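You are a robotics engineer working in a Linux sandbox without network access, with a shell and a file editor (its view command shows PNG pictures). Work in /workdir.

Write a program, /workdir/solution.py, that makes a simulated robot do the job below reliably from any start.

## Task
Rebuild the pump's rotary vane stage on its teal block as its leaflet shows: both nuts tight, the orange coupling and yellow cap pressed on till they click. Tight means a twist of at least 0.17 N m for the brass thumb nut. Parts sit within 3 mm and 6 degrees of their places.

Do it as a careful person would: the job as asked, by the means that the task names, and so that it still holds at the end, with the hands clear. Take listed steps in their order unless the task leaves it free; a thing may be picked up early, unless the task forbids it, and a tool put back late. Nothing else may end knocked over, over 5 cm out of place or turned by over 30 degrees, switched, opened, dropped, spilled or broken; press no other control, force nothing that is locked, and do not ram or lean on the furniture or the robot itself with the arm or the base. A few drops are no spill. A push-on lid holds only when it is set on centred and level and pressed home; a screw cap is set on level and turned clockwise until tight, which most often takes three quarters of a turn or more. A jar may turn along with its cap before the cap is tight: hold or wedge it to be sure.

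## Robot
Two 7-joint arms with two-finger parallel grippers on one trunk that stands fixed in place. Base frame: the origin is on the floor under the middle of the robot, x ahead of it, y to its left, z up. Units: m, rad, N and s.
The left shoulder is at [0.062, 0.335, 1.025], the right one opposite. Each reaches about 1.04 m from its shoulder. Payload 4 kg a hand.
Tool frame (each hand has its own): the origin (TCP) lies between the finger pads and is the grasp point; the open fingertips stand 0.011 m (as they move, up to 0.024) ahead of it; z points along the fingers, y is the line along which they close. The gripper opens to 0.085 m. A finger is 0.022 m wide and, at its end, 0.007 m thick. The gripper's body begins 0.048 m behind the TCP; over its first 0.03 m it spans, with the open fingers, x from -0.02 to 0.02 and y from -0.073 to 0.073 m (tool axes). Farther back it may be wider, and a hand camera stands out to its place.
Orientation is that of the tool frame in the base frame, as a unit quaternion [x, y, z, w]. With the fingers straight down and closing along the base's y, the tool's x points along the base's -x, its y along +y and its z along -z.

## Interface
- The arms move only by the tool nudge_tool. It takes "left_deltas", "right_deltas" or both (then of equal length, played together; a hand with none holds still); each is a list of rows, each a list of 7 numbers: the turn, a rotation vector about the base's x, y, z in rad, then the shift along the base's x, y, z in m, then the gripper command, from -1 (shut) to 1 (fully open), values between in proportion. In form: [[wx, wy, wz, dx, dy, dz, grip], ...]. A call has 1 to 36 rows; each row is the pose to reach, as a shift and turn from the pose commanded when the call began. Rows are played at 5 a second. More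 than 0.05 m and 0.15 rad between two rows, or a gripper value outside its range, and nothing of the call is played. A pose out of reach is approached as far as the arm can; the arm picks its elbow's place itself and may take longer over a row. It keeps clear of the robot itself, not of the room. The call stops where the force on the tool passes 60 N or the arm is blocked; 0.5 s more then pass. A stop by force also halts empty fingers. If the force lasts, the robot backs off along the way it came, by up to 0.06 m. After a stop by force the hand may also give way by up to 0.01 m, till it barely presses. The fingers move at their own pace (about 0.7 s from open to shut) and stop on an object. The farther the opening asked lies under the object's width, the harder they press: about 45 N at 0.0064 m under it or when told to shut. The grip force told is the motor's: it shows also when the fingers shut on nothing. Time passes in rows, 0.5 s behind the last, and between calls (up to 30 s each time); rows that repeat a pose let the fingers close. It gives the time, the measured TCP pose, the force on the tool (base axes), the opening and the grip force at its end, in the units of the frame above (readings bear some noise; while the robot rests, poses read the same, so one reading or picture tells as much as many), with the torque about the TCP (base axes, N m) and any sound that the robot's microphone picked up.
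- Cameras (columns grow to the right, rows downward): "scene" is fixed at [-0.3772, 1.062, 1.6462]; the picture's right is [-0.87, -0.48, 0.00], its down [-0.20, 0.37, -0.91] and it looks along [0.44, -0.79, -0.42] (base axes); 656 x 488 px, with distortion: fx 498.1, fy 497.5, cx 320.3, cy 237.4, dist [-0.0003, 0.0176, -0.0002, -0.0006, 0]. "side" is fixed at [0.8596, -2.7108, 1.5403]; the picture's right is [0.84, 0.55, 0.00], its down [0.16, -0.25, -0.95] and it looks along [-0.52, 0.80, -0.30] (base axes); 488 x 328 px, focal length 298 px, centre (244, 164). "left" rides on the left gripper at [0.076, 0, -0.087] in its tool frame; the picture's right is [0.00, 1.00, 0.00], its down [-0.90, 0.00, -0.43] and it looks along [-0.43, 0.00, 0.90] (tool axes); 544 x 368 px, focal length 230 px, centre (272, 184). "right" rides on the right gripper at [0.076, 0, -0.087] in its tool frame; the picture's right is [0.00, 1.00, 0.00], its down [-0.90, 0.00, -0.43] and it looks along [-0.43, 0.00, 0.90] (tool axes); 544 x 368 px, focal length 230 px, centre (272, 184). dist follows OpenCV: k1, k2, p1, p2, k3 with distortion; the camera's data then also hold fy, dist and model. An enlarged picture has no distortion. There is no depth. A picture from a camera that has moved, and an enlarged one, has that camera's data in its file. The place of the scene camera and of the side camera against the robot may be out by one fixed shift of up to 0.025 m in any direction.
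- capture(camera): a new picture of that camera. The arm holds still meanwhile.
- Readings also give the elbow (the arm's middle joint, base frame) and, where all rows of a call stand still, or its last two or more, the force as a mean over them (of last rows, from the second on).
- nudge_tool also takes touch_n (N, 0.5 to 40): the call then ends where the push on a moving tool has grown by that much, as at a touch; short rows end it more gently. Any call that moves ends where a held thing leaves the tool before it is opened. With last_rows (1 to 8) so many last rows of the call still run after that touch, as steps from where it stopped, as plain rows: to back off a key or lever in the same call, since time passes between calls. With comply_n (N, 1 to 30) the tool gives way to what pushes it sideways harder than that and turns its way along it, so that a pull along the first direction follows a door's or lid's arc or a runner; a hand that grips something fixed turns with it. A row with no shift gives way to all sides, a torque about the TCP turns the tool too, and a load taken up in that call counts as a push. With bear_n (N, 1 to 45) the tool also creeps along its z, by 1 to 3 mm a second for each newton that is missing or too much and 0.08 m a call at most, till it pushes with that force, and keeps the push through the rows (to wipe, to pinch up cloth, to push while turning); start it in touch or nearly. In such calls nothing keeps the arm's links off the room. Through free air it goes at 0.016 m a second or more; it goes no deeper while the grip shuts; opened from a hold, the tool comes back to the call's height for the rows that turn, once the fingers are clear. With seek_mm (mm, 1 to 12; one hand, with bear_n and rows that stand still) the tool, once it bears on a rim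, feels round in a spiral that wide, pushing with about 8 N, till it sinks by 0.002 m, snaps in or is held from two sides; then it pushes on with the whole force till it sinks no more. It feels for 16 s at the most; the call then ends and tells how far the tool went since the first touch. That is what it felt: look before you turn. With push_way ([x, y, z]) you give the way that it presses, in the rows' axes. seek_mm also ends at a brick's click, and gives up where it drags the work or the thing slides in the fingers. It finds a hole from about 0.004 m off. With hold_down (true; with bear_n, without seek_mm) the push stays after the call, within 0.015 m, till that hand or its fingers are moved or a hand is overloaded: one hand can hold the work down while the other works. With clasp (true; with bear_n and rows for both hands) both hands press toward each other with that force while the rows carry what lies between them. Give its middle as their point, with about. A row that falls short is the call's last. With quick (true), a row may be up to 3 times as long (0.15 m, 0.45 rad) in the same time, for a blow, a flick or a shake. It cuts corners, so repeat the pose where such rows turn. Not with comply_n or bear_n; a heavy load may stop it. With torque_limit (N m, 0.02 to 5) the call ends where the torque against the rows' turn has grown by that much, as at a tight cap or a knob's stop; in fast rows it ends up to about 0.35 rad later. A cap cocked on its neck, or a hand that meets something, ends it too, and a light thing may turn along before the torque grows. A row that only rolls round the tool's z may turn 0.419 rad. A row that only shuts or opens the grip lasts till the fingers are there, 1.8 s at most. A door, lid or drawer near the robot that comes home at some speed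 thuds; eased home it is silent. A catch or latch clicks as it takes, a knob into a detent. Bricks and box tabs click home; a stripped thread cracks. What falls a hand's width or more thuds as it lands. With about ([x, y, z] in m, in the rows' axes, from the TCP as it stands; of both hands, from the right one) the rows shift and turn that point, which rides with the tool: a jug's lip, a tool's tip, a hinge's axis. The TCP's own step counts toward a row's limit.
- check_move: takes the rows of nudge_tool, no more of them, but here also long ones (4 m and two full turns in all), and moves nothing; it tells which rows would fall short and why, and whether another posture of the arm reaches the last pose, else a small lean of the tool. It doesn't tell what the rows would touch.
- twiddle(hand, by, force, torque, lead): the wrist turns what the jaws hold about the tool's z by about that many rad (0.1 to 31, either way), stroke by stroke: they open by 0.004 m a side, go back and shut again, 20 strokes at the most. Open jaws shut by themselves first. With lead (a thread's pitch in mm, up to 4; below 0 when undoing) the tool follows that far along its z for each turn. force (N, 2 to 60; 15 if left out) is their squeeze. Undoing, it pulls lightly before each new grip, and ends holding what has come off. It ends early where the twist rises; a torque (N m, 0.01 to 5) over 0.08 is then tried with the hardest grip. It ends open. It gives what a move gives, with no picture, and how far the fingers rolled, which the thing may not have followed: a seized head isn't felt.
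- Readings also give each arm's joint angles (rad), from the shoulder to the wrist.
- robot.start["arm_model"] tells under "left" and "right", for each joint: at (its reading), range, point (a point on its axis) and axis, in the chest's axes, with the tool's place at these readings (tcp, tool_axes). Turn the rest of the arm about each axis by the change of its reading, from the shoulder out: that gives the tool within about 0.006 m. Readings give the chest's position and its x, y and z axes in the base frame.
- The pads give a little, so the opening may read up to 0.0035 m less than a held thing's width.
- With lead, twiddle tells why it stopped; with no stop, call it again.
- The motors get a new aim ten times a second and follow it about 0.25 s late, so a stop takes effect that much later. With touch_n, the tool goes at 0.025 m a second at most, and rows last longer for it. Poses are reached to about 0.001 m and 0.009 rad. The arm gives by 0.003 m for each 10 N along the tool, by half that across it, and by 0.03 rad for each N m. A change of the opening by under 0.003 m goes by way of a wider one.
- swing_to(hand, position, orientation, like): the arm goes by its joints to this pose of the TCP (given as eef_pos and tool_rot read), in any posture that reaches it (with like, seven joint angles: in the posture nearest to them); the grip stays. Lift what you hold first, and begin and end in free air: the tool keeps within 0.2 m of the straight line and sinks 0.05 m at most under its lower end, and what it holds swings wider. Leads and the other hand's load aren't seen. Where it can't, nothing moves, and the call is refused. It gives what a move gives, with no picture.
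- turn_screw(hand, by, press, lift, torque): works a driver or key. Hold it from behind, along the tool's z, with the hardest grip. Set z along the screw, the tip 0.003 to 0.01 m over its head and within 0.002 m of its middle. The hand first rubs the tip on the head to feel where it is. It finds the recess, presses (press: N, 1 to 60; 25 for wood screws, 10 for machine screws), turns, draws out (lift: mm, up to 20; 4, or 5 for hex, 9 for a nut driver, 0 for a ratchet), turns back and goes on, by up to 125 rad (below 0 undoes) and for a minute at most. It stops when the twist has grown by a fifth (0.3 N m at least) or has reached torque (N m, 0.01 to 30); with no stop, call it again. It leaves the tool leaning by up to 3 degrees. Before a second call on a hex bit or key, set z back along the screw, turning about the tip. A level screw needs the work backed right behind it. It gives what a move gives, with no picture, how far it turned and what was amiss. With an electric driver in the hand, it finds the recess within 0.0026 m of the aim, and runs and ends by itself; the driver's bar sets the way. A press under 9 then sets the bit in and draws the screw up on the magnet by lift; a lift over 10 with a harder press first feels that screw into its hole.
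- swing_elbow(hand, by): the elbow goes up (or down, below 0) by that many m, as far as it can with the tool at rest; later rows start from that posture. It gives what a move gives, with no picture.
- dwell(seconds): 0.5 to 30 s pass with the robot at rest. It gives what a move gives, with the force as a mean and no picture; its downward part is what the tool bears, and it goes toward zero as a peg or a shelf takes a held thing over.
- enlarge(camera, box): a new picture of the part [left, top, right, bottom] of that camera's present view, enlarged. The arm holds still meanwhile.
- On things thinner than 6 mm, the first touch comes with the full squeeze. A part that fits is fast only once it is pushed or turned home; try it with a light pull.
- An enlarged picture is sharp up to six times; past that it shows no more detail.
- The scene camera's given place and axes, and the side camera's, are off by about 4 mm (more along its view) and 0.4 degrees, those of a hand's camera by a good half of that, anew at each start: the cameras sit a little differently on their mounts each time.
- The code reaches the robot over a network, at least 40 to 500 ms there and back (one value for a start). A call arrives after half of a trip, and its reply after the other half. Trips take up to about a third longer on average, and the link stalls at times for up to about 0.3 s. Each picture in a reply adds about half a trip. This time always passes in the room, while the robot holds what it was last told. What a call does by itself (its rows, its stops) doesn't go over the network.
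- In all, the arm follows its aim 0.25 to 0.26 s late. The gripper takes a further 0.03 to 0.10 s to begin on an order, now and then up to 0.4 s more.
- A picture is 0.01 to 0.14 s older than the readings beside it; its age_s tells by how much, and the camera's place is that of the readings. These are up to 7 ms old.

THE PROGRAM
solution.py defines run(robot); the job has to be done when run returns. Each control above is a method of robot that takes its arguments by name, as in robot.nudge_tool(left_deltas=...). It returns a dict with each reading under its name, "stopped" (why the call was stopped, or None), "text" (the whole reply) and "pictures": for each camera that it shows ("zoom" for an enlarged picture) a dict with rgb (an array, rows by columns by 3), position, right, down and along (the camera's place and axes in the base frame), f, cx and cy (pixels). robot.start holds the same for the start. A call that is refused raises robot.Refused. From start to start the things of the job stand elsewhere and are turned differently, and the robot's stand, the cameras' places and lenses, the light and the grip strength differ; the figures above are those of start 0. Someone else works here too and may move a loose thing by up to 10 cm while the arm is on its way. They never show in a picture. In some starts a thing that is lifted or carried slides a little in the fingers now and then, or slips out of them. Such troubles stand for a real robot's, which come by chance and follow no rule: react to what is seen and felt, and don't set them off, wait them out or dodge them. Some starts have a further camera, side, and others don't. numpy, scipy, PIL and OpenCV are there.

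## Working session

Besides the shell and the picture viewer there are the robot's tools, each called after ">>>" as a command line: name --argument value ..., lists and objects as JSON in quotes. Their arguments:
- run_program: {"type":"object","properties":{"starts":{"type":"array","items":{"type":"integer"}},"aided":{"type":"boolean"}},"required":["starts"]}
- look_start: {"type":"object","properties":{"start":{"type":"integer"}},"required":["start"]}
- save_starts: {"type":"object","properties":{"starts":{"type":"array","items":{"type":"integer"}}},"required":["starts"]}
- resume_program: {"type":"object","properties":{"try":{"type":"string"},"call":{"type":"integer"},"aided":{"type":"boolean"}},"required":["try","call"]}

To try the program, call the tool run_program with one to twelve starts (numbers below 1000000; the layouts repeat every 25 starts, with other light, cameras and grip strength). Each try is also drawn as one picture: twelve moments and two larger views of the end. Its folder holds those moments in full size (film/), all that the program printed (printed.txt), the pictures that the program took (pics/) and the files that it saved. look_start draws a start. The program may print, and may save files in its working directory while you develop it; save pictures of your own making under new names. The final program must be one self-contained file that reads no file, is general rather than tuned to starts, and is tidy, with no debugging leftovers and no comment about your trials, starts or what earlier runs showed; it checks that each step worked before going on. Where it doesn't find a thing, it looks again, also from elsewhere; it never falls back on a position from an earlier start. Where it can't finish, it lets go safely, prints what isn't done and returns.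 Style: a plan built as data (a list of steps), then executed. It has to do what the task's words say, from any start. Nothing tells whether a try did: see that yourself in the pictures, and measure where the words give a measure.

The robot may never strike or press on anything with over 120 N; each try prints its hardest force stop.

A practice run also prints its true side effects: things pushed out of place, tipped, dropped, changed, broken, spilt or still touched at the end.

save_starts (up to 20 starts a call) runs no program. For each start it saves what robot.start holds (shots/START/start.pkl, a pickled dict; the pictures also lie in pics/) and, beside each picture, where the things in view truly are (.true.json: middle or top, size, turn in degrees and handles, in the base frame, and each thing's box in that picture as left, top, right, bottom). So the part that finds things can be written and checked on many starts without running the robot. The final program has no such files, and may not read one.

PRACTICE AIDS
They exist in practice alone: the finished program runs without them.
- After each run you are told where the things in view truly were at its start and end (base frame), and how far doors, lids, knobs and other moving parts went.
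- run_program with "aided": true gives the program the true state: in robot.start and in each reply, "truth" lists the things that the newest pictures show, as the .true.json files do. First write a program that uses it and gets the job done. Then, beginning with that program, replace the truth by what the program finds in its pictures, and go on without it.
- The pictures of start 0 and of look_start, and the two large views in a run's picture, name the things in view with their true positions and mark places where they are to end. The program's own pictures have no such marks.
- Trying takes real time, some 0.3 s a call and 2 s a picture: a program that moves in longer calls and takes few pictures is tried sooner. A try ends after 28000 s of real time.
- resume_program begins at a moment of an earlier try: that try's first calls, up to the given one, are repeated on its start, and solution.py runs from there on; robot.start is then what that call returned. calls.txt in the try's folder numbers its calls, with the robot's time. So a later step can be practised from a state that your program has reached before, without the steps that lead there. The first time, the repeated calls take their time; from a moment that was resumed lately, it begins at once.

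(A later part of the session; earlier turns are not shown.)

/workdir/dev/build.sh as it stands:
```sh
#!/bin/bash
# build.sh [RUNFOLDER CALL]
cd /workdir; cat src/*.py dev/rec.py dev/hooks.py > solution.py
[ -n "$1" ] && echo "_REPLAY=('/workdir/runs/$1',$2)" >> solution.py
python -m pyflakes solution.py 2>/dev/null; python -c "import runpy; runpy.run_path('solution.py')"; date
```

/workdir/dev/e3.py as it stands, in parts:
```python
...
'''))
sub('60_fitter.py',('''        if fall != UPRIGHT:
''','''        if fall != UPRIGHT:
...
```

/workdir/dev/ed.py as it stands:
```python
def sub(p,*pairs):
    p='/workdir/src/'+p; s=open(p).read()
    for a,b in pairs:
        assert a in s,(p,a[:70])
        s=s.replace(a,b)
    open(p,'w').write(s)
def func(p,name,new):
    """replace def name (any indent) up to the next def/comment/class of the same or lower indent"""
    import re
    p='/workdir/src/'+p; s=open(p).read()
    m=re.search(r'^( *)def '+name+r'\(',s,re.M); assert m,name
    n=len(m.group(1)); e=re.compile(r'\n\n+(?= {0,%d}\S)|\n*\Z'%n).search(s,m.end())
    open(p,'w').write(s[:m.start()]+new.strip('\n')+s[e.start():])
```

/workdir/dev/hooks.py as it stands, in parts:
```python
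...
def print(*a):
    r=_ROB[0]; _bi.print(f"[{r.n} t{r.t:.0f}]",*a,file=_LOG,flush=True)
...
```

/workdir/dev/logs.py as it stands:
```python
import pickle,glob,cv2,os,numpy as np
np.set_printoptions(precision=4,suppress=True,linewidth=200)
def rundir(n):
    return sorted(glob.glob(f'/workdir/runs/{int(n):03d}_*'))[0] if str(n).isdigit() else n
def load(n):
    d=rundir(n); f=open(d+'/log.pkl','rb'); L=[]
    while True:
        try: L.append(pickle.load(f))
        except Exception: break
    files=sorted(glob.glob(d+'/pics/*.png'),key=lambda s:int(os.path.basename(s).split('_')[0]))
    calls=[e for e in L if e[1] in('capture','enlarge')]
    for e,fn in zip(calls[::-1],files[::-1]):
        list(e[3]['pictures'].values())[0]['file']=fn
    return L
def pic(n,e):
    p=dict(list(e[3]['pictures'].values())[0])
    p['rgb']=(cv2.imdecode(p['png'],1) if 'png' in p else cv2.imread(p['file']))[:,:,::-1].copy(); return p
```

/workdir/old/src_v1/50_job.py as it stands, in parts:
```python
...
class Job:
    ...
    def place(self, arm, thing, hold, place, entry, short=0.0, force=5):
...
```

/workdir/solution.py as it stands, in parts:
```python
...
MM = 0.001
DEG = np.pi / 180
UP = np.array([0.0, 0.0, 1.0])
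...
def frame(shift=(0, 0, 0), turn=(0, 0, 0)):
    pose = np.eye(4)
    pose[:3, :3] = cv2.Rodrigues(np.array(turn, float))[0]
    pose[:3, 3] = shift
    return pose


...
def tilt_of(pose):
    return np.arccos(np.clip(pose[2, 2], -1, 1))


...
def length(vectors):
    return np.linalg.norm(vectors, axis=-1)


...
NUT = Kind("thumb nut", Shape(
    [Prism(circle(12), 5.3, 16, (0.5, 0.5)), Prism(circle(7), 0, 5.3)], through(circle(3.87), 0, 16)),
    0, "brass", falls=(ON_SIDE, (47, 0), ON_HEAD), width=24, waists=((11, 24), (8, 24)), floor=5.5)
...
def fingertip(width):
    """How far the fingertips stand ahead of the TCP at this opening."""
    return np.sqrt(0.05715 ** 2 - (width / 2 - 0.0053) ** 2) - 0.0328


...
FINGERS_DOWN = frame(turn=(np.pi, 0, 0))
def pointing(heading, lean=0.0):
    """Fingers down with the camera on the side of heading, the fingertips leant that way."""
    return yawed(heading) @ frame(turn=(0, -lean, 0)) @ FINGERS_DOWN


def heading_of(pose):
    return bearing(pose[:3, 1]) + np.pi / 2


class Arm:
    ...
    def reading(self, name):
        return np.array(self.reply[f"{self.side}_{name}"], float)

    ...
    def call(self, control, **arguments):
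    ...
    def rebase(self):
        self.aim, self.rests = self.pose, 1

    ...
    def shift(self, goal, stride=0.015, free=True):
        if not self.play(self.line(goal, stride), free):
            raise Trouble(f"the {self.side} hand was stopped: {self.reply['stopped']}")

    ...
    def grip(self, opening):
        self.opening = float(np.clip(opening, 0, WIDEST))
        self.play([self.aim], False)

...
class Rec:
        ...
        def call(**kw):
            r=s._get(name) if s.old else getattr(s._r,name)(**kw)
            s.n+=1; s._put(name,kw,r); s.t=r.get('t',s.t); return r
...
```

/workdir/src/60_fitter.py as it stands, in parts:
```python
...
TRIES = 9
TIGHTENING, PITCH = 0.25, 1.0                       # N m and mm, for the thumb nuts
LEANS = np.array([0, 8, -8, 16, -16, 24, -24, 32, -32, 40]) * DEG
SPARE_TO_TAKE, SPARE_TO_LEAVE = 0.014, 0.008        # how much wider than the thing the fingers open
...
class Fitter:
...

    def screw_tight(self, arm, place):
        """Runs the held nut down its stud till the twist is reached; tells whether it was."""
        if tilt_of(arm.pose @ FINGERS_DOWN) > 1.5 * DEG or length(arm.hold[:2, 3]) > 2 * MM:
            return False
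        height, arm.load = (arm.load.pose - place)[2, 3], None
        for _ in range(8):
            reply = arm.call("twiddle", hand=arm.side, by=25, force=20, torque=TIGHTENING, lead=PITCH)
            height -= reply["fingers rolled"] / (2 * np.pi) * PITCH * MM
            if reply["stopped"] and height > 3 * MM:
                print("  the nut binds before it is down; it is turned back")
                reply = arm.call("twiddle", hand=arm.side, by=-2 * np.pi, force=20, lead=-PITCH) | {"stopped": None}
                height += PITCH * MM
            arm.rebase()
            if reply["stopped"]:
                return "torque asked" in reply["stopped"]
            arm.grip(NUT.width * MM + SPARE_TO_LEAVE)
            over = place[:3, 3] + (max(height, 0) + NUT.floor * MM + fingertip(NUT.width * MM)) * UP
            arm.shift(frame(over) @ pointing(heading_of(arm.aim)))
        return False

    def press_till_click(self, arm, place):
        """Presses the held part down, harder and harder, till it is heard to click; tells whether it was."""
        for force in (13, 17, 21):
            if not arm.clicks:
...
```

>>> run_program --starts '[0,1,2,4,5,6,7,8,9,10,11,12]'

```text
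start 0: the program ran to its end; ended at 877 s after 395 calls; force stops 0; side effects: none; picture: runs/015_start0/film.png
truly, at the start (base frame, m): pump block middle [0.709, 0.118, 0.775], turned -139.0 degrees; pump stator middle [0.578, 0.249, 0.754], turned 57.0 degrees; slotted rotor middle [0.792, 0.043, 0.782], turned -39.0 degrees; pump vane middle [0.73, -0.034, 0.771], turned -39.0 degrees; pump vane middle [0.76, 0.003, 0.771], turned -39.0 degrees; stator cover middle [0.416, 0.201, 0.75], turned -74.0 degrees; inlet strainer middle [0.456, 0.323, 0.752], turned 111.0 degrees; exhaust poppet middle [0.699, -0.072, 0.757], turned -39.0 degrees; brass thumb nut middle [0.757, 0.298, 0.748], turned 121.0 degrees; brass thumb nut middle [0.67, 0.315, 0.748], turned 58.0 degrees; drive coupling middle [0.586, -0.052, 0.75], turned 88.0 degrees; exhaust cap middle [0.521, 0.07, 0.755], turned -154.0 degrees; rotary vane stage leaflet middle [0.887, 0.396, 0.873], turned -48.0 degrees; rotor stand middle [0.746, -0.014, 0.753], turned -39.0 degrees
truly, at the end (base frame, m): pump block middle [0.709, 0.118, 0.775], turned -139.0 degrees; pump stator middle [0.71, 0.117, 0.778], turned 41.0 degrees; slotted rotor middle [0.71, 0.116, 0.788], turned 41.0 degrees; pump vane middle [0.722, 0.125, 0.777], turned 41.0 degrees; pump vane middle [0.7, 0.106, 0.777], turned 41.0 degrees; stator cover middle [0.709, 0.117, 0.802], turned -139.0 degrees; brass thumb nut middle [0.673, 0.086, 0.808], turned 103.0 degrees; brass thumb nut middle [0.745, 0.149, 0.808], turned 15.0 degrees; drive coupling middle [0.71, 0.116, 0.824], turned 9.0 degrees; exhaust cap middle [0.642, 0.058, 0.779], turned 143.0 degrees

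start 1: the program ran to its end; ended at 1021 s after 371 calls; force stops 0; side effects: none; picture: runs/015_start1/film.png
truly, at the start (base frame, m): pump block middle [0.593, 0.031, 0.775], turned -51.0 degrees; pump stator middle [0.456, 0.208, 0.754], turned -26.0 degrees; slotted rotor middle [0.75, -0.05, 0.782], turned -48.0 degrees; pump vane middle [0.677, -0.117, 0.771], turned -48.0 degrees; pump vane middle [0.711, -0.085, 0.771], turned -48.0 degrees; stator cover middle [0.373, 0.044, 0.75], turned -68.0 degrees; inlet strainer middle [0.734, 0.116, 0.752], turned -163.0 degrees; exhaust poppet middle [0.64, -0.15, 0.757], turned -48.0 degrees; brass thumb nut middle [0.681, 0.143, 0.748], turned -82.0 degrees; brass thumb nut middle [0.587, 0.195, 0.748], turned 57.0 degrees; drive coupling middle [0.417, -0.085, 0.75], turned 161.0 degrees; exhaust cap middle [0.483, -0.053, 0.755], turned 39.0 degrees; rotor stand middle [0.695, -0.1, 0.753], turned -48.0 degrees; funnel cup middle [0.767, -0.202, 0.774], turned -45.0 degrees; rotary vane stage leaflet middle [0.797, 0.264, 0.873], turned -47.0 degrees; funnel lid middle [0.732, -0.315, 0.753], turned -45.0 degrees
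truly, at the end (base frame, m): pump block middle [0.593, 0.031, 0.775], turned -51.0 degrees; pump stator middle [0.593, 0.032, 0.778], turned -51.0 degrees; slotted rotor middle [0.595, 0.033, 0.788], turned -53.0 degrees; pump vane middle [0.585, 0.045, 0.777], turned 126.0 degrees; pump vane middle [0.603, 0.022, 0.777], turned 127.0 degrees; stator cover middle [0.593, 0.031, 0.802], turned -51.0 degrees; inlet strainer middle [0.536, 0.102, 0.76], turned 160.0 degrees; exhaust poppet middle [0.65, -0.039, 0.776], turned -5.0 degrees; brass thumb nut middle [0.623, -0.006, 0.808], turned -161.0 degrees; brass thumb nut middle [0.562, 0.068, 0.808], turned 102.0 degrees; drive coupling middle [0.595, 0.033, 0.824], turned -177.0 degrees; exhaust cap middle [0.65, -0.039, 0.779], turned -11.0 degrees; door lever middle [0.538, 0.766, 1.021], turned to -0.0 degrees (shut 0.0, open 40.0); door middle [0.334, 0.97, 0.999], turned to 0.0 degrees (shut 0.0, open 100.0)
truly, parts that move: door lever turns from 0 (shut) to 40 (open) degrees: -0 at the start, -0 to -0 on the way, -0 at the end; door turns from 0 (shut) to 100 (open) degrees: 0 at the start, 0 to 0 on the way, 0 at the end

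start 2: the program ran to its end; ended at 1455 s after 354 calls; force stops 0; side effects: none; picture: runs/015_start2/film.png
truly, at the start (base frame, m): pump block middle [0.559, 0.157, 0.775], turned -50.0 degrees; pump stator middle [0.451, 0.061, 0.754], turned -118.0 degrees; slotted rotor middle [0.8, 0.101, 0.782], turned -55.0 degrees; pump vane middle [0.719, 0.044, 0.771], turned -55.0 degrees; pump vane middle [0.758, 0.071, 0.771], turned -55.0 degrees; stator cover middle [0.506, -0.067, 0.75], turned -155.0 degrees; inlet strainer middle [0.529, 0.316, 0.752], turned -32.0 degrees; exhaust poppet middle [0.679, 0.016, 0.757], turned -55.0 degrees; brass thumb nut middle [0.322, 0.077, 0.748], turned 67.0 degrees; brass thumb nut middle [0.542, 0.034, 0.748], turned -36.0 degrees; drive coupling middle [0.661, 0.216, 0.75], turned 61.0 degrees; exhaust cap middle [0.406, -0.041, 0.755], turned -158.0 degrees; funnel cup middle [0.767, -0.131, 0.774], turned -45.0 degrees; rotor stand middle [0.74, 0.058, 0.753], turned -55.0 degrees; rotary vane stage leaflet middle [0.806, 0.323, 0.873], turned -48.0 degrees; funnel lid middle [0.732, -0.244, 0.753], turned -45.0 degrees
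truly, at the end (base frame, m): pump block middle [0.559, 0.157, 0.775], turned -51.0 degrees; pump stator middle [0.56, 0.157, 0.778], turned -51.0 degrees; slotted rotor middle [0.561, 0.158, 0.788], turned -49.0 degrees; pump vane middle [0.57, 0.148, 0.777], turned 129.0 degrees; pump vane middle [0.551, 0.17, 0.777], turned -50.0 degrees; stator cover middle [0.559, 0.156, 0.802], turned -51.0 degrees; inlet strainer middle [0.503, 0.227, 0.76], turned -37.0 degrees; exhaust poppet middle [0.617, 0.087, 0.776], turned 11.0 degrees; brass thumb nut middle [0.529, 0.194, 0.808], turned 56.0 degrees; brass thumb nut middle [0.59, 0.12, 0.808], turned -59.0 degrees; drive coupling middle [0.561, 0.158, 0.824], turned 56.0 degrees; exhaust cap middle [0.616, 0.087, 0.779], turned -163.0 degrees

start 4: the program ran to its end; ended at 877 s after 365 calls; force stops 0; side effects: none; picture: runs/015_start4/film.png
truly, at the start (base frame, m): pump block middle [0.6, 0.044, 0.775], turned -42.0 degrees; pump stator middle [0.602, 0.186, 0.754], turned 131.0 degrees; slotted rotor middle [0.83, -0.029, 0.782], turned -61.0 degrees; pump vane middle [0.744, -0.076, 0.771], turned -61.0 degrees; pump vane middle [0.785, -0.054, 0.771], turned -61.0 degrees; stator cover middle [0.433, 0.204, 0.75], turned -139.0 degrees; inlet strainer middle [0.338, 0.115, 0.752], turned -82.0 degrees; exhaust poppet middle [0.7, -0.1, 0.757], turned -61.0 degrees; brass thumb nut middle [0.459, 0.049, 0.748], turned 47.0 degrees; brass thumb nut middle [0.547, -0.088, 0.748], turned 135.0 degrees; drive coupling middle [0.734, 0.061, 0.75], turned 153.0 degrees; exhaust cap middle [0.525, -0.17, 0.755], turned -95.0 degrees; funnel cup middle [0.767, -0.202, 0.774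], turned -45.0 degrees; funnel lid middle [0.732, -0.315, 0.753], turned -45.0 degrees; rotor stand middle [0.765, -0.064, 0.753], turned -61.0 degrees; rotary vane stage leaflet middle [0.818, 0.221, 0.873], turned -47.0 degrees
truly, at the end (base frame, m): pump block middle [0.6, 0.044, 0.775], turned -42.0 degrees; pump stator middle [0.6, 0.044, 0.778], turned 138.0 degrees; slotted rotor middle [0.601, 0.046, 0.788], turned -41.0 degrees; stator cover middle [0.6, 0.045, 0.802], turned -42.0 degrees; inlet strainer middle [0.533, 0.104, 0.76], turned -109.0 degrees; brass thumb nut middle [0.636, 0.012, 0.808], turned 20.0 degrees; brass thumb nut middle [0.564, 0.076, 0.808], turned 158.0 degrees; drive coupling middle [0.601, 0.047, 0.823], turned -173.0 degrees; exhaust cap middle [0.667, -0.016, 0.779], turned -121.0 degrees; door middle [0.334, 0.97, 0.999], turned to 0.0 degrees (shut 0.0, open 100.0)
truly, parts that move: door turns from 0 (shut) to 100 (open) degrees: 0 at the start, 0 to 0 on the way, 0 at the end

start 5: the program ran to its end; ended at 987 s after 446 calls; force stops 0; side effects: none; picture: runs/015_start5/film.png
truly, at the start (base frame, m): pump block middle [0.539, -0.284, 0.775], turned -63.0 degrees; pump stator middle [0.516, -0.046, 0.754], turned -35.0 degrees; slotted rotor middle [0.613, -0.506, 0.782], turned -104.0 degrees; pump vane middle [0.517, -0.483, 0.771], turned -104.0 degrees; pump vane middle [0.562, -0.494, 0.771], turned -104.0 degrees; stator cover middle [0.334, -0.405, 0.75], turned -19.0 degrees; inlet strainer middle [0.338, -0.251, 0.752], turned -41.0 degrees; exhaust poppet middle [0.469, -0.471, 0.757], turned -104.0 degrees; brass thumb nut middle [0.423, -0.124, 0.748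], turned 95.0 degrees; brass thumb nut middle [0.405, -0.05, 0.748], turned -110.0 degrees; drive coupling middle [0.279, -0.212, 0.75], turned -64.0 degrees; exhaust cap middle [0.407, -0.25, 0.755], turned 144.0 degrees; funnel cup middle [0.45, -0.585, 0.774], turned -90.0 degrees; rotor stand middle [0.541, -0.488, 0.753], turned -104.0 degrees; rotary vane stage leaflet middle [0.801, -0.271, 0.873], turned -87.0 degrees; side-arm flask middle [0.542, -0.653, 0.792], turned 60.0 degrees
truly, at the end (base frame, m): pump block middle [0.539, -0.284, 0.775], turned -63.0 degrees; pump stator middle [0.539, -0.284, 0.778], turned -63.0 degrees; slotted rotor middle [0.542, -0.283, 0.788], turned -63.0 degrees; stator cover middle [0.539, -0.283, 0.802], turned -63.0 degrees; inlet strainer middle [0.499, -0.204, 0.76], turned 1.0 degrees; brass thumb nut middle [0.561, -0.326, 0.808], turned 93.0 degrees; brass thumb nut middle [0.517, -0.241, 0.808], turned -111.0 degrees; drive coupling middle [0.542, -0.283, 0.823], turned -20.0 degrees; exhaust cap middle [0.58, -0.364, 0.779], turned 20.0 degrees; funnel cup middle [0.45, -0.585, 0.774], turned -90.0 degrees; funnel lid middle [0.345, -0.64, 0.753], turned -90.0 degrees; rubber bung middle [0.42, -0.675, 0.751], turned -90.0 degrees; rotor stand middle [0.541, -0.489, 0.753], turned -104.0 degrees; side-arm flask middle [0.542, -0.653, 0.792], turned 60.0 degrees; flask weight ring middle [0.47, -0.79, 0.753], turned -90.0 degrees

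start 6: the program ran to its end; ended at 993 s after 409 calls; force stops 0; side effects: none; picture: runs/015_start6/film.png
truly, at the start (base frame, m): pump block middle [0.62, 0.172, 0.775], turned -125.0 degrees; pump stator middle [0.53, 0.277, 0.754], turned 123.0 degrees; slotted rotor middle [0.808, 0.115, 0.782], turned -61.0 degrees; pump vane middle [0.721, 0.067, 0.771], turned -61.0 degrees; pump vane middle [0.762, 0.09, 0.771], turned -61.0 degrees; stator cover middle [0.422, 0.214, 0.75], turned 34.0 degrees; inlet strainer middle [0.456, 0.337, 0.752], turned 137.0 degrees; exhaust poppet middle [0.678, 0.043, 0.757], turned -61.0 degrees; brass thumb nut middle [0.318, 0.248, 0.748], turned -77.0 degrees; brass thumb nut middle [0.503, 0.034, 0.748], turned -166.0 degrees; drive coupling middle [0.564, 0.004, 0.75], turned 44.0 degrees; exhaust cap middle [0.464, -0.019, 0.755], turned 68.0 degrees; rotary vane stage leaflet middle [0.762, 0.411, 0.873], turned -52.0 degrees; funnel lid middle [0.732, -0.173, 0.753], turned -45.0 degrees; funnel cup middle [0.767, -0.06, 0.774], turned -45.0 degrees; rubber bung middle [0.81, -0.145, 0.751], turned -45.0 degrees
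truly, at the end (base frame, m): pump block middle [0.62, 0.172, 0.775], turned -125.0 degrees; pump stator middle [0.62, 0.172, 0.778], turned -125.0 degrees; slotted rotor middle [0.621, 0.17, 0.788], turned -126.0 degrees; stator cover middle [0.62, 0.171, 0.802], turned -125.0 degrees; inlet strainer middle [0.672, 0.245, 0.76], turned 161.0 degrees; exhaust poppet middle [0.568, 0.099, 0.776], turned -100.0 degrees; brass thumb nut middle [0.647, 0.211, 0.808], turned -118.0 degrees; brass thumb nut middle [0.592, 0.133, 0.808], turned -103.0 degrees; drive coupling middle [0.621, 0.17, 0.823], turned 38.0 degrees; exhaust cap middle [0.567, 0.099, 0.779], turned 137.0 degrees; door lever middle [0.538, 0.907, 1.021], turned to -0.0 degrees (shut 0.0, open 40.0)
truly, parts that move: door lever turns from 0 (shut) to 40 (open) degrees: -0 at the start, -0 to -0 on the way, -0 at the end

start 7: the program ran to its end; ended at 813 s after 341 calls; force stops 0; side effects: none; picture: runs/015_start7/film.png
truly, at the start (base frame, m): pump block middle [0.613, 0.182, 0.775], turned -42.0 degrees; pump stator middle [0.51, 0.345, 0.754], turned 37.0 degrees; slotted rotor middle [0.652, -0.033, 0.782], turned -46.0 degrees; pump vane middle [0.58, -0.102, 0.771], turned -46.0 degrees; pump vane middle [0.614, -0.069, 0.771], turned -46.0 degrees; stator cover middle [0.447, 0.009, 0.75], turned -57.0 degrees; inlet strainer middle [0.554, 0.071, 0.752], turned -141.0 degrees; exhaust poppet middle [0.544, -0.136, 0.757], turned -46.0 degrees; brass thumb nut middle [0.562, -0.009, 0.748], turned -47.0 degrees; brass thumb nut middle [0.354, 0.235, 0.748], turned -78.0 degrees; drive coupling middle [0.749, 0.066, 0.75], turned -119.0 degrees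; exhaust cap middle [0.277, 0.144, 0.755], turned 171.0 degrees; rotor stand middle [0.598, -0.084, 0.753], turned -46.0 degrees; rotary vane stage leaflet middle [0.81, 0.314, 0.873], turned -43.0 degrees; funnel cup middle [0.767, -0.131, 0.774], turned -45.0 degrees
truly, at the end (base frame, m): pump block middle [0.613, 0.182, 0.775], turned -42.0 degrees; pump stator middle [0.612, 0.182, 0.778], turned -42.0 degrees; pump vane middle [0.604, 0.193, 0.777], turned -44.0 degrees; stator cover middle [0.613, 0.182, 0.802], turned -42.0 degrees; inlet strainer middle [0.545, 0.241, 0.76], turned -122.0 degrees; exhaust poppet middle [0.681, 0.123, 0.776], turned 4.0 degrees; brass thumb nut middle [0.649, 0.15, 0.808], turned -27.0 degrees; brass thumb nut middle [0.577, 0.214, 0.808], turned -97.0 degrees; exhaust cap middle [0.68, 0.122, 0.779], turned 130.0 degrees; door lever middle [0.538, 0.837, 1.021], turned to -0.0 degrees (shut 0.0, open 40.0)
truly, parts that move: door lever turns from 0 (shut) to 40 (open) degrees: -0 at the start, -0 to -0 on the way, -0 at the end

start 8: the program ran to its end; ended at 843 s after 375 calls; force stops 0; side effects: none; picture: runs/015_start8/film.png
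truly, at the start (base frame, m): pump block middle [0.599, 0.22, 0.775], turned -31.0 degrees; pump stator middle [0.508, 0.404, 0.754], turned -128.0 degrees; slotted rotor middle [0.732, 0.085, 0.782], turned -52.0 degrees; pump vane middle [0.654, 0.024, 0.771], turned -52.0 degrees; pump vane middle [0.691, 0.053, 0.771], turned -52.0 degrees; stator cover middle [0.342, 0.215, 0.75], turned -109.0 degrees; inlet strainer middle [0.567, 0.099, 0.752], turned 17.0 degrees; exhaust poppet middle [0.615, -0.005, 0.757], turned -52.0 degrees; brass thumb nut middle [0.465, 0.199, 0.748], turned -135.0 degrees; brass thumb nut middle [0.375, 0.082, 0.748], turned 177.0 degrees; drive coupling middle [0.813, 0.036, 0.75], turned 148.0 degrees; exhaust cap middle [0.436, 0.057, 0.755], turned -154.0 degrees; rotor stand middle [0.673, 0.04, 0.753], turned -52.0 degrees; funnel lid middle [0.732, -0.173, 0.753], turned -45.0 degrees; funnel cup middle [0.767, -0.06, 0.774], turned -45.0 degrees; rotary vane stage leaflet middle [0.835, 0.372, 0.873], turned -42.0 degrees
truly, at the end (base frame, m): pump block middle [0.599, 0.22, 0.775], turned -31.0 degrees; pump stator middle [0.599, 0.221, 0.778], turned 149.0 degrees; slotted rotor middle [0.6, 0.223, 0.788], turned -31.0 degrees; stator cover middle [0.599, 0.221, 0.802], turned -31.0 degrees; inlet strainer middle [0.523, 0.268, 0.76], turned -104.0 degrees; exhaust poppet middle [0.676, 0.174, 0.776], turned -31.0 degrees; brass thumb nut middle [0.64, 0.195, 0.808], turned -166.0 degrees; brass thumb nut middle [0.558, 0.245, 0.808], turned 89.0 degrees; exhaust cap middle [0.676, 0.174, 0.779], turned -140.0 degrees; door lever middle [0.538, 0.907, 1.021], turned to -0.0 degrees (shut 0.0, open 40.0)
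truly, parts that move: door lever turns from 0 (shut) to 40 (open) degrees: -0 at the start, -0 to -0 on the way, -0 at the end

start 9: the program ran to its end; ended at 925 s after 346 calls; force stops 0; side effects: none; picture: runs/015_start9/film.png
truly, at the start (base frame, m): pump block middle [0.578, 0.085, 0.775], turned 138.0 degrees; pump stator middle [0.591, 0.219, 0.754], turned 133.0 degrees; slotted rotor middle [0.756, -0.093, 0.782], turned -76.0 degrees; pump vane middle [0.66, -0.118, 0.771], turned -76.0 degrees; pump vane middle [0.706, -0.106, 0.771], turned -76.0 degrees; stator cover middle [0.377, 0.081, 0.75], turned 88.0 degrees; inlet strainer middle [0.661, 0.132, 0.752], turned 12.0 degrees; exhaust poppet middle [0.613, -0.13, 0.757], turned -76.0 degrees; brass thumb nut middle [0.488, -0.026, 0.748], turned -103.0 degrees; brass thumb nut middle [0.755, 0.112, 0.748], turned -93.0 degrees; drive coupling middle [0.477, -0.09, 0.75], turned 90.0 degrees; exhaust cap middle [0.719, 0.064, 0.755], turned 39.0 degrees; rotor stand middle [0.684, -0.111, 0.753], turned -76.0 degrees; funnel cup middle [0.803, -0.166, 0.774], turned -45.0 degrees; rotary vane stage leaflet middle [0.8, 0.306, 0.873], turned -43.0 degrees; funnel lid middle [0.767, -0.279, 0.753], turned -45.0 degrees
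truly, at the end (base frame, m): pump block middle [0.578, 0.085, 0.775], turned 138.0 degrees; pump stator middle [0.579, 0.085, 0.778], turned 139.0 degrees; slotted rotor middle [0.577, 0.083, 0.788], turned -41.0 degrees; pump vane middle [0.566, 0.093, 0.777], turned 138.0 degrees; pump vane middle [0.587, 0.074, 0.777], turned 138.0 degrees; stator cover middle [0.579, 0.085, 0.802], turned 138.0 degrees; inlet strainer middle [0.646, 0.025, 0.76], turned 0.0 degrees; exhaust poppet middle [0.511, 0.145, 0.776], turned -131.0 degrees; brass thumb nut middle [0.543, 0.117, 0.808], turned -68.0 degrees; brass thumb nut middle [0.614, 0.053, 0.808], turned -128.0 degrees; drive coupling middle [0.577, 0.083, 0.824], turned 108.0 degrees; exhaust cap middle [0.511, 0.145, 0.779], turned -3.0 degrees

start 10: the program ran to its end; ended at 842 s after 329 calls; force stops 0; side effects: none; picture: runs/015_start10/film.png
truly, at the start (base frame, m): pump block middle [0.636, 0.174, 0.775], turned -16.0 degrees; pump stator middle [0.556, 0.339, 0.754], turned -144.0 degrees; slotted rotor middle [0.803, 0.0, 0.782], turned -66.0 degrees; pump vane middle [0.712, -0.04, 0.771], turned -66.0 degrees; pump vane middle [0.755, -0.021, 0.771], turned -66.0 degrees; stator cover middle [0.543, 0.001, 0.75], turned 139.0 degrees; inlet strainer middle [0.589, -0.13, 0.752], turned 38.0 degrees; exhaust poppet middle [0.667, -0.059, 0.757], turned -66.0 degrees; brass thumb nut middle [0.485, 0.151, 0.748], turned -110.0 degrees; brass thumb nut middle [0.448, 0.065, 0.748], turned -94.0 degrees; drive coupling middle [0.841, 0.133, 0.75], turned 110.0 degrees; exhaust cap middle [0.582, 0.054, 0.755], turned 52.0 degrees
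truly, at the end (base frame, m): pump block middle [0.636, 0.174, 0.775], turned -16.0 degrees; pump stator middle [0.636, 0.174, 0.778], turned 164.0 degrees; stator cover middle [0.636, 0.174, 0.802], turned -16.0 degrees; inlet strainer middle [0.55, 0.198, 0.76], turned 82.0 degrees; brass thumb nut middle [0.682, 0.16, 0.808], turned -93.0 degrees; brass thumb nut middle [0.59, 0.187, 0.808], turned -115.0 degrees; drive coupling middle [0.636, 0.176, 0.823], turned 80.0 degrees; exhaust cap middle [0.723, 0.149, 0.779], turned 111.0 degrees; door lever middle [0.609, 0.837, 1.021], turned to -0.0 degrees (shut 0.0, open 40.0)
truly, parts that move: door lever turns from 0 (shut) to 40 (open) degrees: -0 at the start, -0 to -0 on the way, -0 at the end

start 11: the program ran to its end; ended at 801 s after 347 calls; force stops 0; side effects: none; picture: runs/015_start11/film.png
truly, at the start (base frame, m): pump block middle [0.633, 0.207, 0.775], turned -86.0 degrees; pump stator middle [0.485, 0.394, 0.754], turned 83.0 degrees; slotted rotor middle [0.777, 0.129, 0.782], turned -41.0 degrees; pump vane middle [0.712, 0.055, 0.771], turned -41.0 degrees; pump vane middle [0.743, 0.09, 0.771], turned -41.0 degrees; stator cover middle [0.353, 0.24, 0.75], turned 16.0 degrees; inlet strainer middle [0.409, 0.139, 0.752], turned 156.0 degrees; exhaust poppet middle [0.68, 0.018, 0.757], turned -41.0 degrees; brass thumb nut middle [0.524, 0.016, 0.748], turned -81.0 degrees; brass thumb nut middle [0.375, 0.09, 0.748], turned 111.0 degrees; drive coupling middle [0.498, -0.044, 0.75], turned -127.0 degrees; exhaust cap middle [0.619, -0.128, 0.755], turned -2.0 degrees; rotary vane stage leaflet middle [0.762, 0.409, 0.873], turned -48.0 degrees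; funnel lid middle [0.732, -0.173, 0.753], turned -45.0 degrees; funnel cup middle [0.767, -0.06, 0.774], turned -45.0 degrees
truly, at the end (base frame, m): pump block middle [0.633, 0.207, 0.775], turned -86.0 degrees; pump stator middle [0.634, 0.207, 0.778], turned -86.0 degrees; stator cover middle [0.634, 0.207, 0.802], turned -86.0 degrees; inlet strainer middle [0.628, 0.297, 0.76], turned -156.0 degrees; brass thumb nut middle [0.637, 0.159, 0.808], turned -91.0 degrees; brass thumb nut middle [0.63, 0.255, 0.808], turned 103.0 degrees; drive coupling middle [0.636, 0.207, 0.824], turned 179.0 degrees; exhaust cap middle [0.639, 0.117, 0.779], turned -28.0 degrees

start 12: the program ran to its end; ended at 790 s after 349 calls; force stops 0; side effects: none; picture: runs/015_start12/film.png
truly, at the start (base frame, m): pump block middle [0.488, -0.244, 0.775], turned -89.0 degrees; pump stator middle [0.513, -0.044, 0.754], turned -50.0 degrees; slotted rotor middle [0.62, -0.408, 0.782], turned -75.0 degrees; pump vane middle [0.524, -0.433, 0.771], turned -75.0 degrees; pump vane middle [0.569, -0.421, 0.771], turned -75.0 degrees; stator cover middle [0.375, -0.061, 0.75], turned 116.0 degrees; inlet strainer middle [0.276, -0.3, 0.752], turned 119.0 degrees; exhaust poppet middle [0.476, -0.445, 0.757], turned -75.0 degrees; brass thumb nut middle [0.586, -0.165, 0.748], turned -35.0 degrees; brass thumb nut middle [0.355, -0.245, 0.748], turned -158.0 degrees; exhaust cap middle [0.382, -0.175, 0.755], turned 132.0 degrees; funnel cup middle [0.45, -0.535, 0.774], turned -90.0 degrees; rubber bung middle [0.42, -0.625, 0.751], turned -90.0 degrees; side-arm flask middle [0.541, -0.603, 0.792], turned 60.0 degrees; funnel lid middle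 [0.345, -0.59, 0.753], turned -90.0 degrees; flask weight ring middle [0.47, -0.74, 0.753], turned -90.0 degrees
truly, at the end (base frame, m): pump block middle [0.488, -0.244, 0.775], turned -89.0 degrees; pump stator middle [0.489, -0.244, 0.778], turned -89.0 degrees; slotted rotor middle [0.49, -0.243, 0.788], turned -89.0 degrees; pump vane middle [0.491, -0.258, 0.777], turned 91.0 degrees; pump vane middle [0.491, -0.231, 0.777], turned 91.0 degrees; stator cover middle [0.488, -0.244, 0.802], turned -89.0 degrees; inlet strainer middle [0.487, -0.154, 0.76], turned 135.0 degrees; exhaust poppet middle [0.49, -0.334, 0.776], turned -103.0 degrees; brass thumb nut middle [0.489, -0.292, 0.808], turned -75.0 degrees; brass thumb nut middle [0.488, -0.196, 0.808], turned 164.0 degrees; drive coupling middle [0.49, -0.243, 0.823], turned 34.0 degrees; exhaust cap middle [0.489, -0.334, 0.779], turned 163.0 degrees; funnel cup middle [0.45, -0.535, 0.774], turned -90.0 degrees; funnel lid middle [0.345, -0.59, 0.753], turned -90.0 degrees; rubber bung middle [0.42, -0.625, 0.751], turned -90.0 degrees; side-arm flask middle [0.541, -0.603, 0.792], turned 60.0 degrees
```

```bash
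cd /workdir; cat > dev/s.sh <<'E'
#!/bin/bash
# summary of a run number
for d in $(ls -d /workdir/runs/$1_* | sort -t t -k3 -n); do echo "== $(basename $d) done $(grep -c Done: $d/dev.txt) snaps $(grep -c 'snap' $d/dev.txt) tight $(grep -c 'torque asked' $d/dev.txt) twiddles $(grep -c 'twiddle' $d/dev.txt) seeks $(grep -c 'nudge_tool 10 ' $d/dev.txt) $(tail -1 $d/dev.txt | cut -c1-25)"; grep -v "  fit \|judge\|feel\|HOLD True\|CHOOSE\|TAKEN\|CAL \|CALL\|INSPECT\|Done:\|END" $d/dev.txt | sed 's/  */ /g; s/\[ /[/g; s/ \]/]/g'| cut -c1-150; done
E
chmod +x dev/s.sh; dev/s.sh 015
```

```text
== 015_start0 done 11 snaps 2 tight 2 twiddles 6 seeks 1 [395 t876] END cpu 64.730
[133 t179] SETDOWN vane [555. 135. 740.37] yaw 150.0 tilt 0.0
[143 t193] the vane has slipped out of the fingers
[158 t212] EXAMINE vane [548.61 120.64 746.87] yaw -85.6 tilt 90.0
[172 t246] SETDOWN vane [585. 180. 740.37] yaw -90.0 tilt 0.0
[206 t293] HOLD False [0.13 0.06 0.35] [0.05 1.1 -2.24] q=0.94 0.0241
== 015_start1 done 11 snaps 2 tight 2 twiddles 9 seeks 2 [371 t1021] END cpu 63.28
[168 t221] HOLD False [0.93 0.03 -1.32] [0.08 0.08 -0.64] q=0.95 0.0243
== 015_start2 done 11 snaps 2 tight 2 twiddles 14 seeks 1 [354 t1454] END cpu 58.87
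== 015_start4 done 11 snaps 2 tight 2 twiddles 6 seeks 1 [365 t877] END cpu 76.654
[154 t236] the cover does not show where it was
[167 t256] EXAMINE cover [416.5 152.43 740.38] yaw -138.5 tilt 0.0
[178 t276] HOLD False [0.35 0.21 -0.04] [0. 0.23 -4.92] q=0.56 0.0237
[179 t276] HOLD False [-0.03 0.04 2.13] [0.13 2.82 -2.14] q=0.90 0.0237
[206 t312] EXAMINE thumb nut [546.43 -86.88 740.38] yaw -0.2 tilt 0.0
== 015_start5 done 11 snaps 2 tight 2 twiddles 6 seeks 1 [446 t987] END cpu 91.001
[112 t158] the vane has slipped out of the fingers
[132 t178] EXAMINE vane [504.76 -393.03 742.39] yaw 96.3 tilt 90.0
[152 t221] EXAMINE vane [507.94 -65.08 743.41] yaw -120.2 tilt 92.0
[152 t221] SETDOWN vane [507.94 -65.08 743.41] yaw -120.2 tilt 92.0
[168 t257] SETDOWN vane [495. -105. 739.94] yaw -120.0 tilt 0.0
[332 t816] the coupling does not show where it was
[343 t833] EXAMINE coupling [270.74 -287.55 739.36] yaw -2.4 tilt 0.0
== 015_start6 done 11 snaps 2 tight 2 twiddles 6 seeks 1 [409 t993] END cpu 86.486
[231 t541] the thumb nut does not show where it was
[242 t560] EXAMINE thumb nut [274.88 206.13 739.74] yaw -0.1 tilt 0.0
[348 t897] the poppet has slipped out of the fingers
[361 t914] EXAMINE poppet [678.81 43.32 746.66] yaw 119.2 tilt 0.0
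== 015_start7 done 11 snaps 2 tight 2 twiddles 6 seeks 1 [341 t813] END cpu 65.855
== 015_start8 done 11 snaps 2 tight 2 twiddles 6 seeks 2 [375 t843] END cpu 67.150
== 015_start9 done 11 snaps 2 tight 2 twiddles 6 seeks 1 [346 t924] END cpu 58.608
== 015_start10 done 11 snaps 2 tight 2 twiddles 6 seeks 1 [329 t842] END cpu 59.425
== 015_start11 done 11 snaps 2 tight 2 twiddles 6 seeks 1 [347 t801] END cpu 54.434
[94 t121] HOLD False [-2.08 0.04 4.64] [-0.3 -0.51 0.76] q=0.85 0.0099
== 015_start12 done 11 snaps 2 tight 2 twiddles 6 seeks 1 [349 t790] END cpu 62.333
[41 t56] the stator does not show where it was
[60 t78] EXAMINE stator [579.8 -43.2 739.3] yaw 122.5 tilt 0.0
```

```bash
cd /workdir; grep -h "twiddle" runs/015_start[12]/dev.txt | sed 's/  */ /g' | cut -c1-150; cd dev; python - <<'E'
from logs import *
for s in (0,1,2,4,5,6,7,8,9,10,11,12):
    L=load(f'/workdir/runs/015_start{s}')
    g=[max(e[3]['left_gripper_force'],e[3]['right_gripper_force']) for e in L if 'left_gripper_force' in e[3]]
    tw=[(e[3]['fingers rolled'],e[3]['strokes']) for e in L if e[1]=='twiddle']
    print(s,np.percentile(g,90),max(g),tw[:6], L[0][3]['pictures']['left']['f'])
e=[e for e in L if e[1]=='twiddle'][-1]; print(e[3]['text'])
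E
```

```text
[218 t338] CALL twiddle ['fingers rolled: 16.406', 'strokes: 6'] [622.28 -5.72 835.84] [0.3 0. 0.7]
[221 t410] CALL twiddle ['fingers rolled: 15.533', 'strokes: 6'] [622.58 -6.12 831.64] [ 0.5 -0.4 0. ]
[224 t473] CALL twiddle ['fingers rolled: 12.566', 'strokes: 5'] [623.48 -6.32 829.94] [-0.3 -0.6 0. ]
[227 t537] CALL twiddle ['fingers rolled: 9.425', 'strokes: 6'] [623.28 -6.52 829.84] [-0.4 -0.3 0.4]
[230 t602] CALL twiddle ['fingers rolled: 7.487', 'strokes: 7'] [622.78 -6.32 830.34] [ 0.3 -0.3 -1.1]
[233 t649] CALL twiddle ['fingers rolled: 6.248', 'strokes: 5', 'stopped: the twist at the wrist rose to the torque asked for'] [622.68 -6.82 830.54] 
[258 t736] CALL twiddle ['fingers rolled: 16.057', 'strokes: 6'] [562.33 68.4 834.16] [ 0.1 0.9 -0.8]
[261 t807] CALL twiddle ['fingers rolled: 15.708', 'strokes: 6'] [561.83 69. 829.06] [ 0.1 -0.3 0.4]
[264 t875] CALL twiddle ['fingers rolled: 11.345', 'strokes: 6', 'stopped: the twist at the wrist rose to the torque asked for'] [562.13 68.4 828.76] 
[177 t368] CALL twiddle ['fingers rolled: 16.057', 'strokes: 6'] [589.6 120.33 832.92] [-0.5 0.1 0.2]
[180 t440] CALL twiddle ['fingers rolled: 15.533', 'strokes: 6'] [589.8 120.33 830.72] [-0.1 0.5 0.5]
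[183 t514] CALL twiddle ['fingers rolled: 10.42', 'strokes: 8'] [589.8 119.63 829.72] [ 0.9 0.2 -1.3]
[186 t591] CALL twiddle ['fingers rolled: 9.215', 'strokes: 9'] [589.8 120.43 830.22] [ 0. -0.3 0.7]
[189 t665] CALL twiddle ['fingers rolled: 8.325', 'strokes: 9'] [591.1 119.83 829.42] [-0.1 0.2 -0.4]
[192 t691] CALL twiddle ['fingers rolled: 1.03', 'strokes: 4', 'stopped: the twist at the wrist rose to the torque asked for'] [589.7 119.63 829.12] [
[231 t805] CALL twiddle ['fingers rolled: 16.057', 'strokes: 6'] [528.66 193.84 832.3 ] [-0.1 0.4 0. ]
[234 t878] CALL twiddle ['fingers rolled: 15.708', 'strokes: 6'] [529.16 193.44 830.3 ] [-0.3 -0.2 0.5]
[237 t945] CALL twiddle ['fingers rolled: 7.33', 'strokes: 6'] [528.46 194.64 829.3 ] [ 0.5 0. -0.3]
[240 t1007] CALL twiddle ['fingers rolled: 10.123', 'strokes: 6'] [530.36 192.34 831.2 ] [ 0.3 -0.6 -0.4]
[243 t1077] CALL twiddle ['fingers rolled: 5.428', 'strokes: 7'] [528.06 194.14 830.4 ] [ 0.3 0.4 -0.1]
[246 t1148] CALL twiddle ['fingers rolled: 12.584', 'strokes: 7'] [527.36 193.84 830.5 ] [0.1 1. 0. ]
[249 t1212] CALL twiddle ['fingers rolled: 7.313', 'strokes: 7'] [528.16 193.74 830.5 ] [ 0.5 -0.3 -0.8]
[252 t1279] CALL twiddle ['fingers rolled: 8.622', 'strokes: 7', 'stopped: the twist at the wrist rose to the torque asked for'] [528.36 194.44 832. ]
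0 44.9 45.4 [(15.359, 6), (15.882, 6), (6.946, 5), (15.533, 6), (15.708, 6), (6.51, 5)] 229.6
1 21.9 22.4 [(16.406, 6), (15.533, 6), (12.566, 5), (9.425, 6), (7.487, 7), (6.248, 5)] 229.6
2 23.970000000000002 24.5 [(16.057, 6), (15.533, 6), (10.42, 8), (9.215, 9), (8.325, 9), (1.03, 4)] 229.6
4 34.0 34.7 [(15.708, 6), (15.708, 6), (6.51, 5), (15.882, 6), (15.708, 6), (6.51, 5)] 229.6
5 34.0 34.4 [(16.057, 6), (15.708, 6), (6.51, 5), (16.232, 6), (15.708, 6), (5.603, 4)] 229.6
6 43.9 44.4 [(15.882, 6), (15.708, 6), (6.685, 5), (15.708, 6), (15.708, 6), (6.51, 5)] 229.6
7 32.0 32.5 [(15.882, 6), (15.708, 6), (6.51, 5), (16.057, 6), (15.708, 6), (5.969, 4)] 229.6
8 35.9 36.6 [(16.057, 6), (15.708, 6), (6.301, 5), (16.755, 6), (15.708, 6), (5.603, 4)] 229.6
9 27.0 27.3 [(15.708, 6), (15.708, 6), (7.941, 7), (16.232, 6), (15.708, 6), (5.603, 4)] 229.6
10 40.0 40.6 [(15.708, 6), (15.708, 6), (6.51, 5), (15.882, 6), (15.708, 6), (6.493, 5)] 229.6
11 31.9 32.9 [(15.882, 6), (15.708, 6), (6.51, 5), (15.882, 6), (15.533, 6), (6.51, 5)] 229.6
12 40.0 40.6 [(16.232, 6), (15.708, 6), (5.603, 4), (15.359, 6), (15.708, 6), (6.946, 5)] 229.6
t: 658.7
left_eef_pos: [0.4876, -0.1959, 0.8295]
left_tool_rot: [0.965, -0.263, 0.001, -0.001]
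left_contact_force: [0.1, 0.1, 0.7]
left_mean force: [-0.08, 0.09, 0.04]
left_torque: [-0.01, 0.0, 0.01]
left_width: 0.0352
left_gripper_force: 0.1
left_joint angles: [0.887, 1.093, -0.005, 0.733, 0.007, 1.316, -0.358]
left_elbow: [0.2997, 0.043, 1.2167]
right_eef_pos: [0.3394, -0.5234, 1.0551]
right_tool_rot: [0.954, -0.301, -0.001, 0.0]
right_contact_force: [-0.6, 0.1, 0.1]
right_mean force: [0.08, 0.01, -0.34]
right_torque: [-0.02, -0.01, 0.01]
right_width: 0.0434
right_gripper_force: 0.1
right_joint angles: [0.099, 0.091, 0.784, 1.759, -0.063, 1.321, 0.087]
right_elbow: [0.1012, -0.3332, 1.4421]
chest position: [0.0001, -0.0, 1.0249]
chest axes: [[1.0, 0.0, 0.0], [0.0, 1.0, 0.0], [0.0, 0.0, 1.0]]
fingers rolled: 6.946
strokes: 5
stopped: the twist at the wrist rose to the torque asked for
```

```bash
cd /workdir/dev; mkdir -p ../old/src_v2; cp ../src/* ../old/src_v2/; cat > e4.py <<'E'
from ed import *
sub('60_fitter.py',
('''TIGHTENING, PITCH = 0.25, 1.0                       # N m and mm, for the thumb nuts
''','''PITCH = 1.0                                         # mm, of the studs
LEAST_TORQUE, MOST_TORQUE = 0.19, 0.25              # N m, for the thumb nuts
TORQUE_PER_SQUEEZE = 0.0092                         # N m per N: what the pads pass on to a nut without slipping
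'''))
func('60_fitter.py','screw_tight','''
    def screw_tight(self, arm, place):
        """Runs the held nut down its stud till the twist is reached; tells whether it was."""
        if tilt_of(arm.pose @ FINGERS_DOWN) > 1.5 * DEG or length(arm.hold[:2, 3]) > 2 * MM:
            return False
        torque = min(MOST_TORQUE, TORQUE_PER_SQUEEZE * float(arm.reading("gripper_force")))
        height, arm.load = (arm.load.pose - place)[2, 3], None
        for _ in range(8):
            reply = arm.call("twiddle", hand=arm.side, by=25, force=20, torque=max(torque, LEAST_TORQUE), lead=PITCH)
            height -= reply["fingers rolled"] / (2 * np.pi) * PITCH * MM
            if reply["stopped"] and height > 3 * MM:
                print("  the nut binds before it is down; it is turned back")
                reply = arm.call("twiddle", hand=arm.side, by=-2 * np.pi, force=20, lead=-PITCH) | {"stopped": None}
                height += PITCH * MM
            arm.rebase()
            if reply["stopped"]:
                return "torque asked" in reply["stopped"]
            torque -= 0.012 * (height < 0)
            arm.grip(NUT.width * MM + SPARE_TO_LEAVE)
            over = place[:3, 3] + (max(height, 0) + NUT.floor * MM + fingertip(NUT.width * MM)) * UP
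            arm.shift(frame(over) @ pointing(heading_of(arm.aim)))
        return False
''')
E
python e4.py; ./build.sh; echo "_DROP=0.35" >> ../solution.py
```

```text
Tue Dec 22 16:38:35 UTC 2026
```

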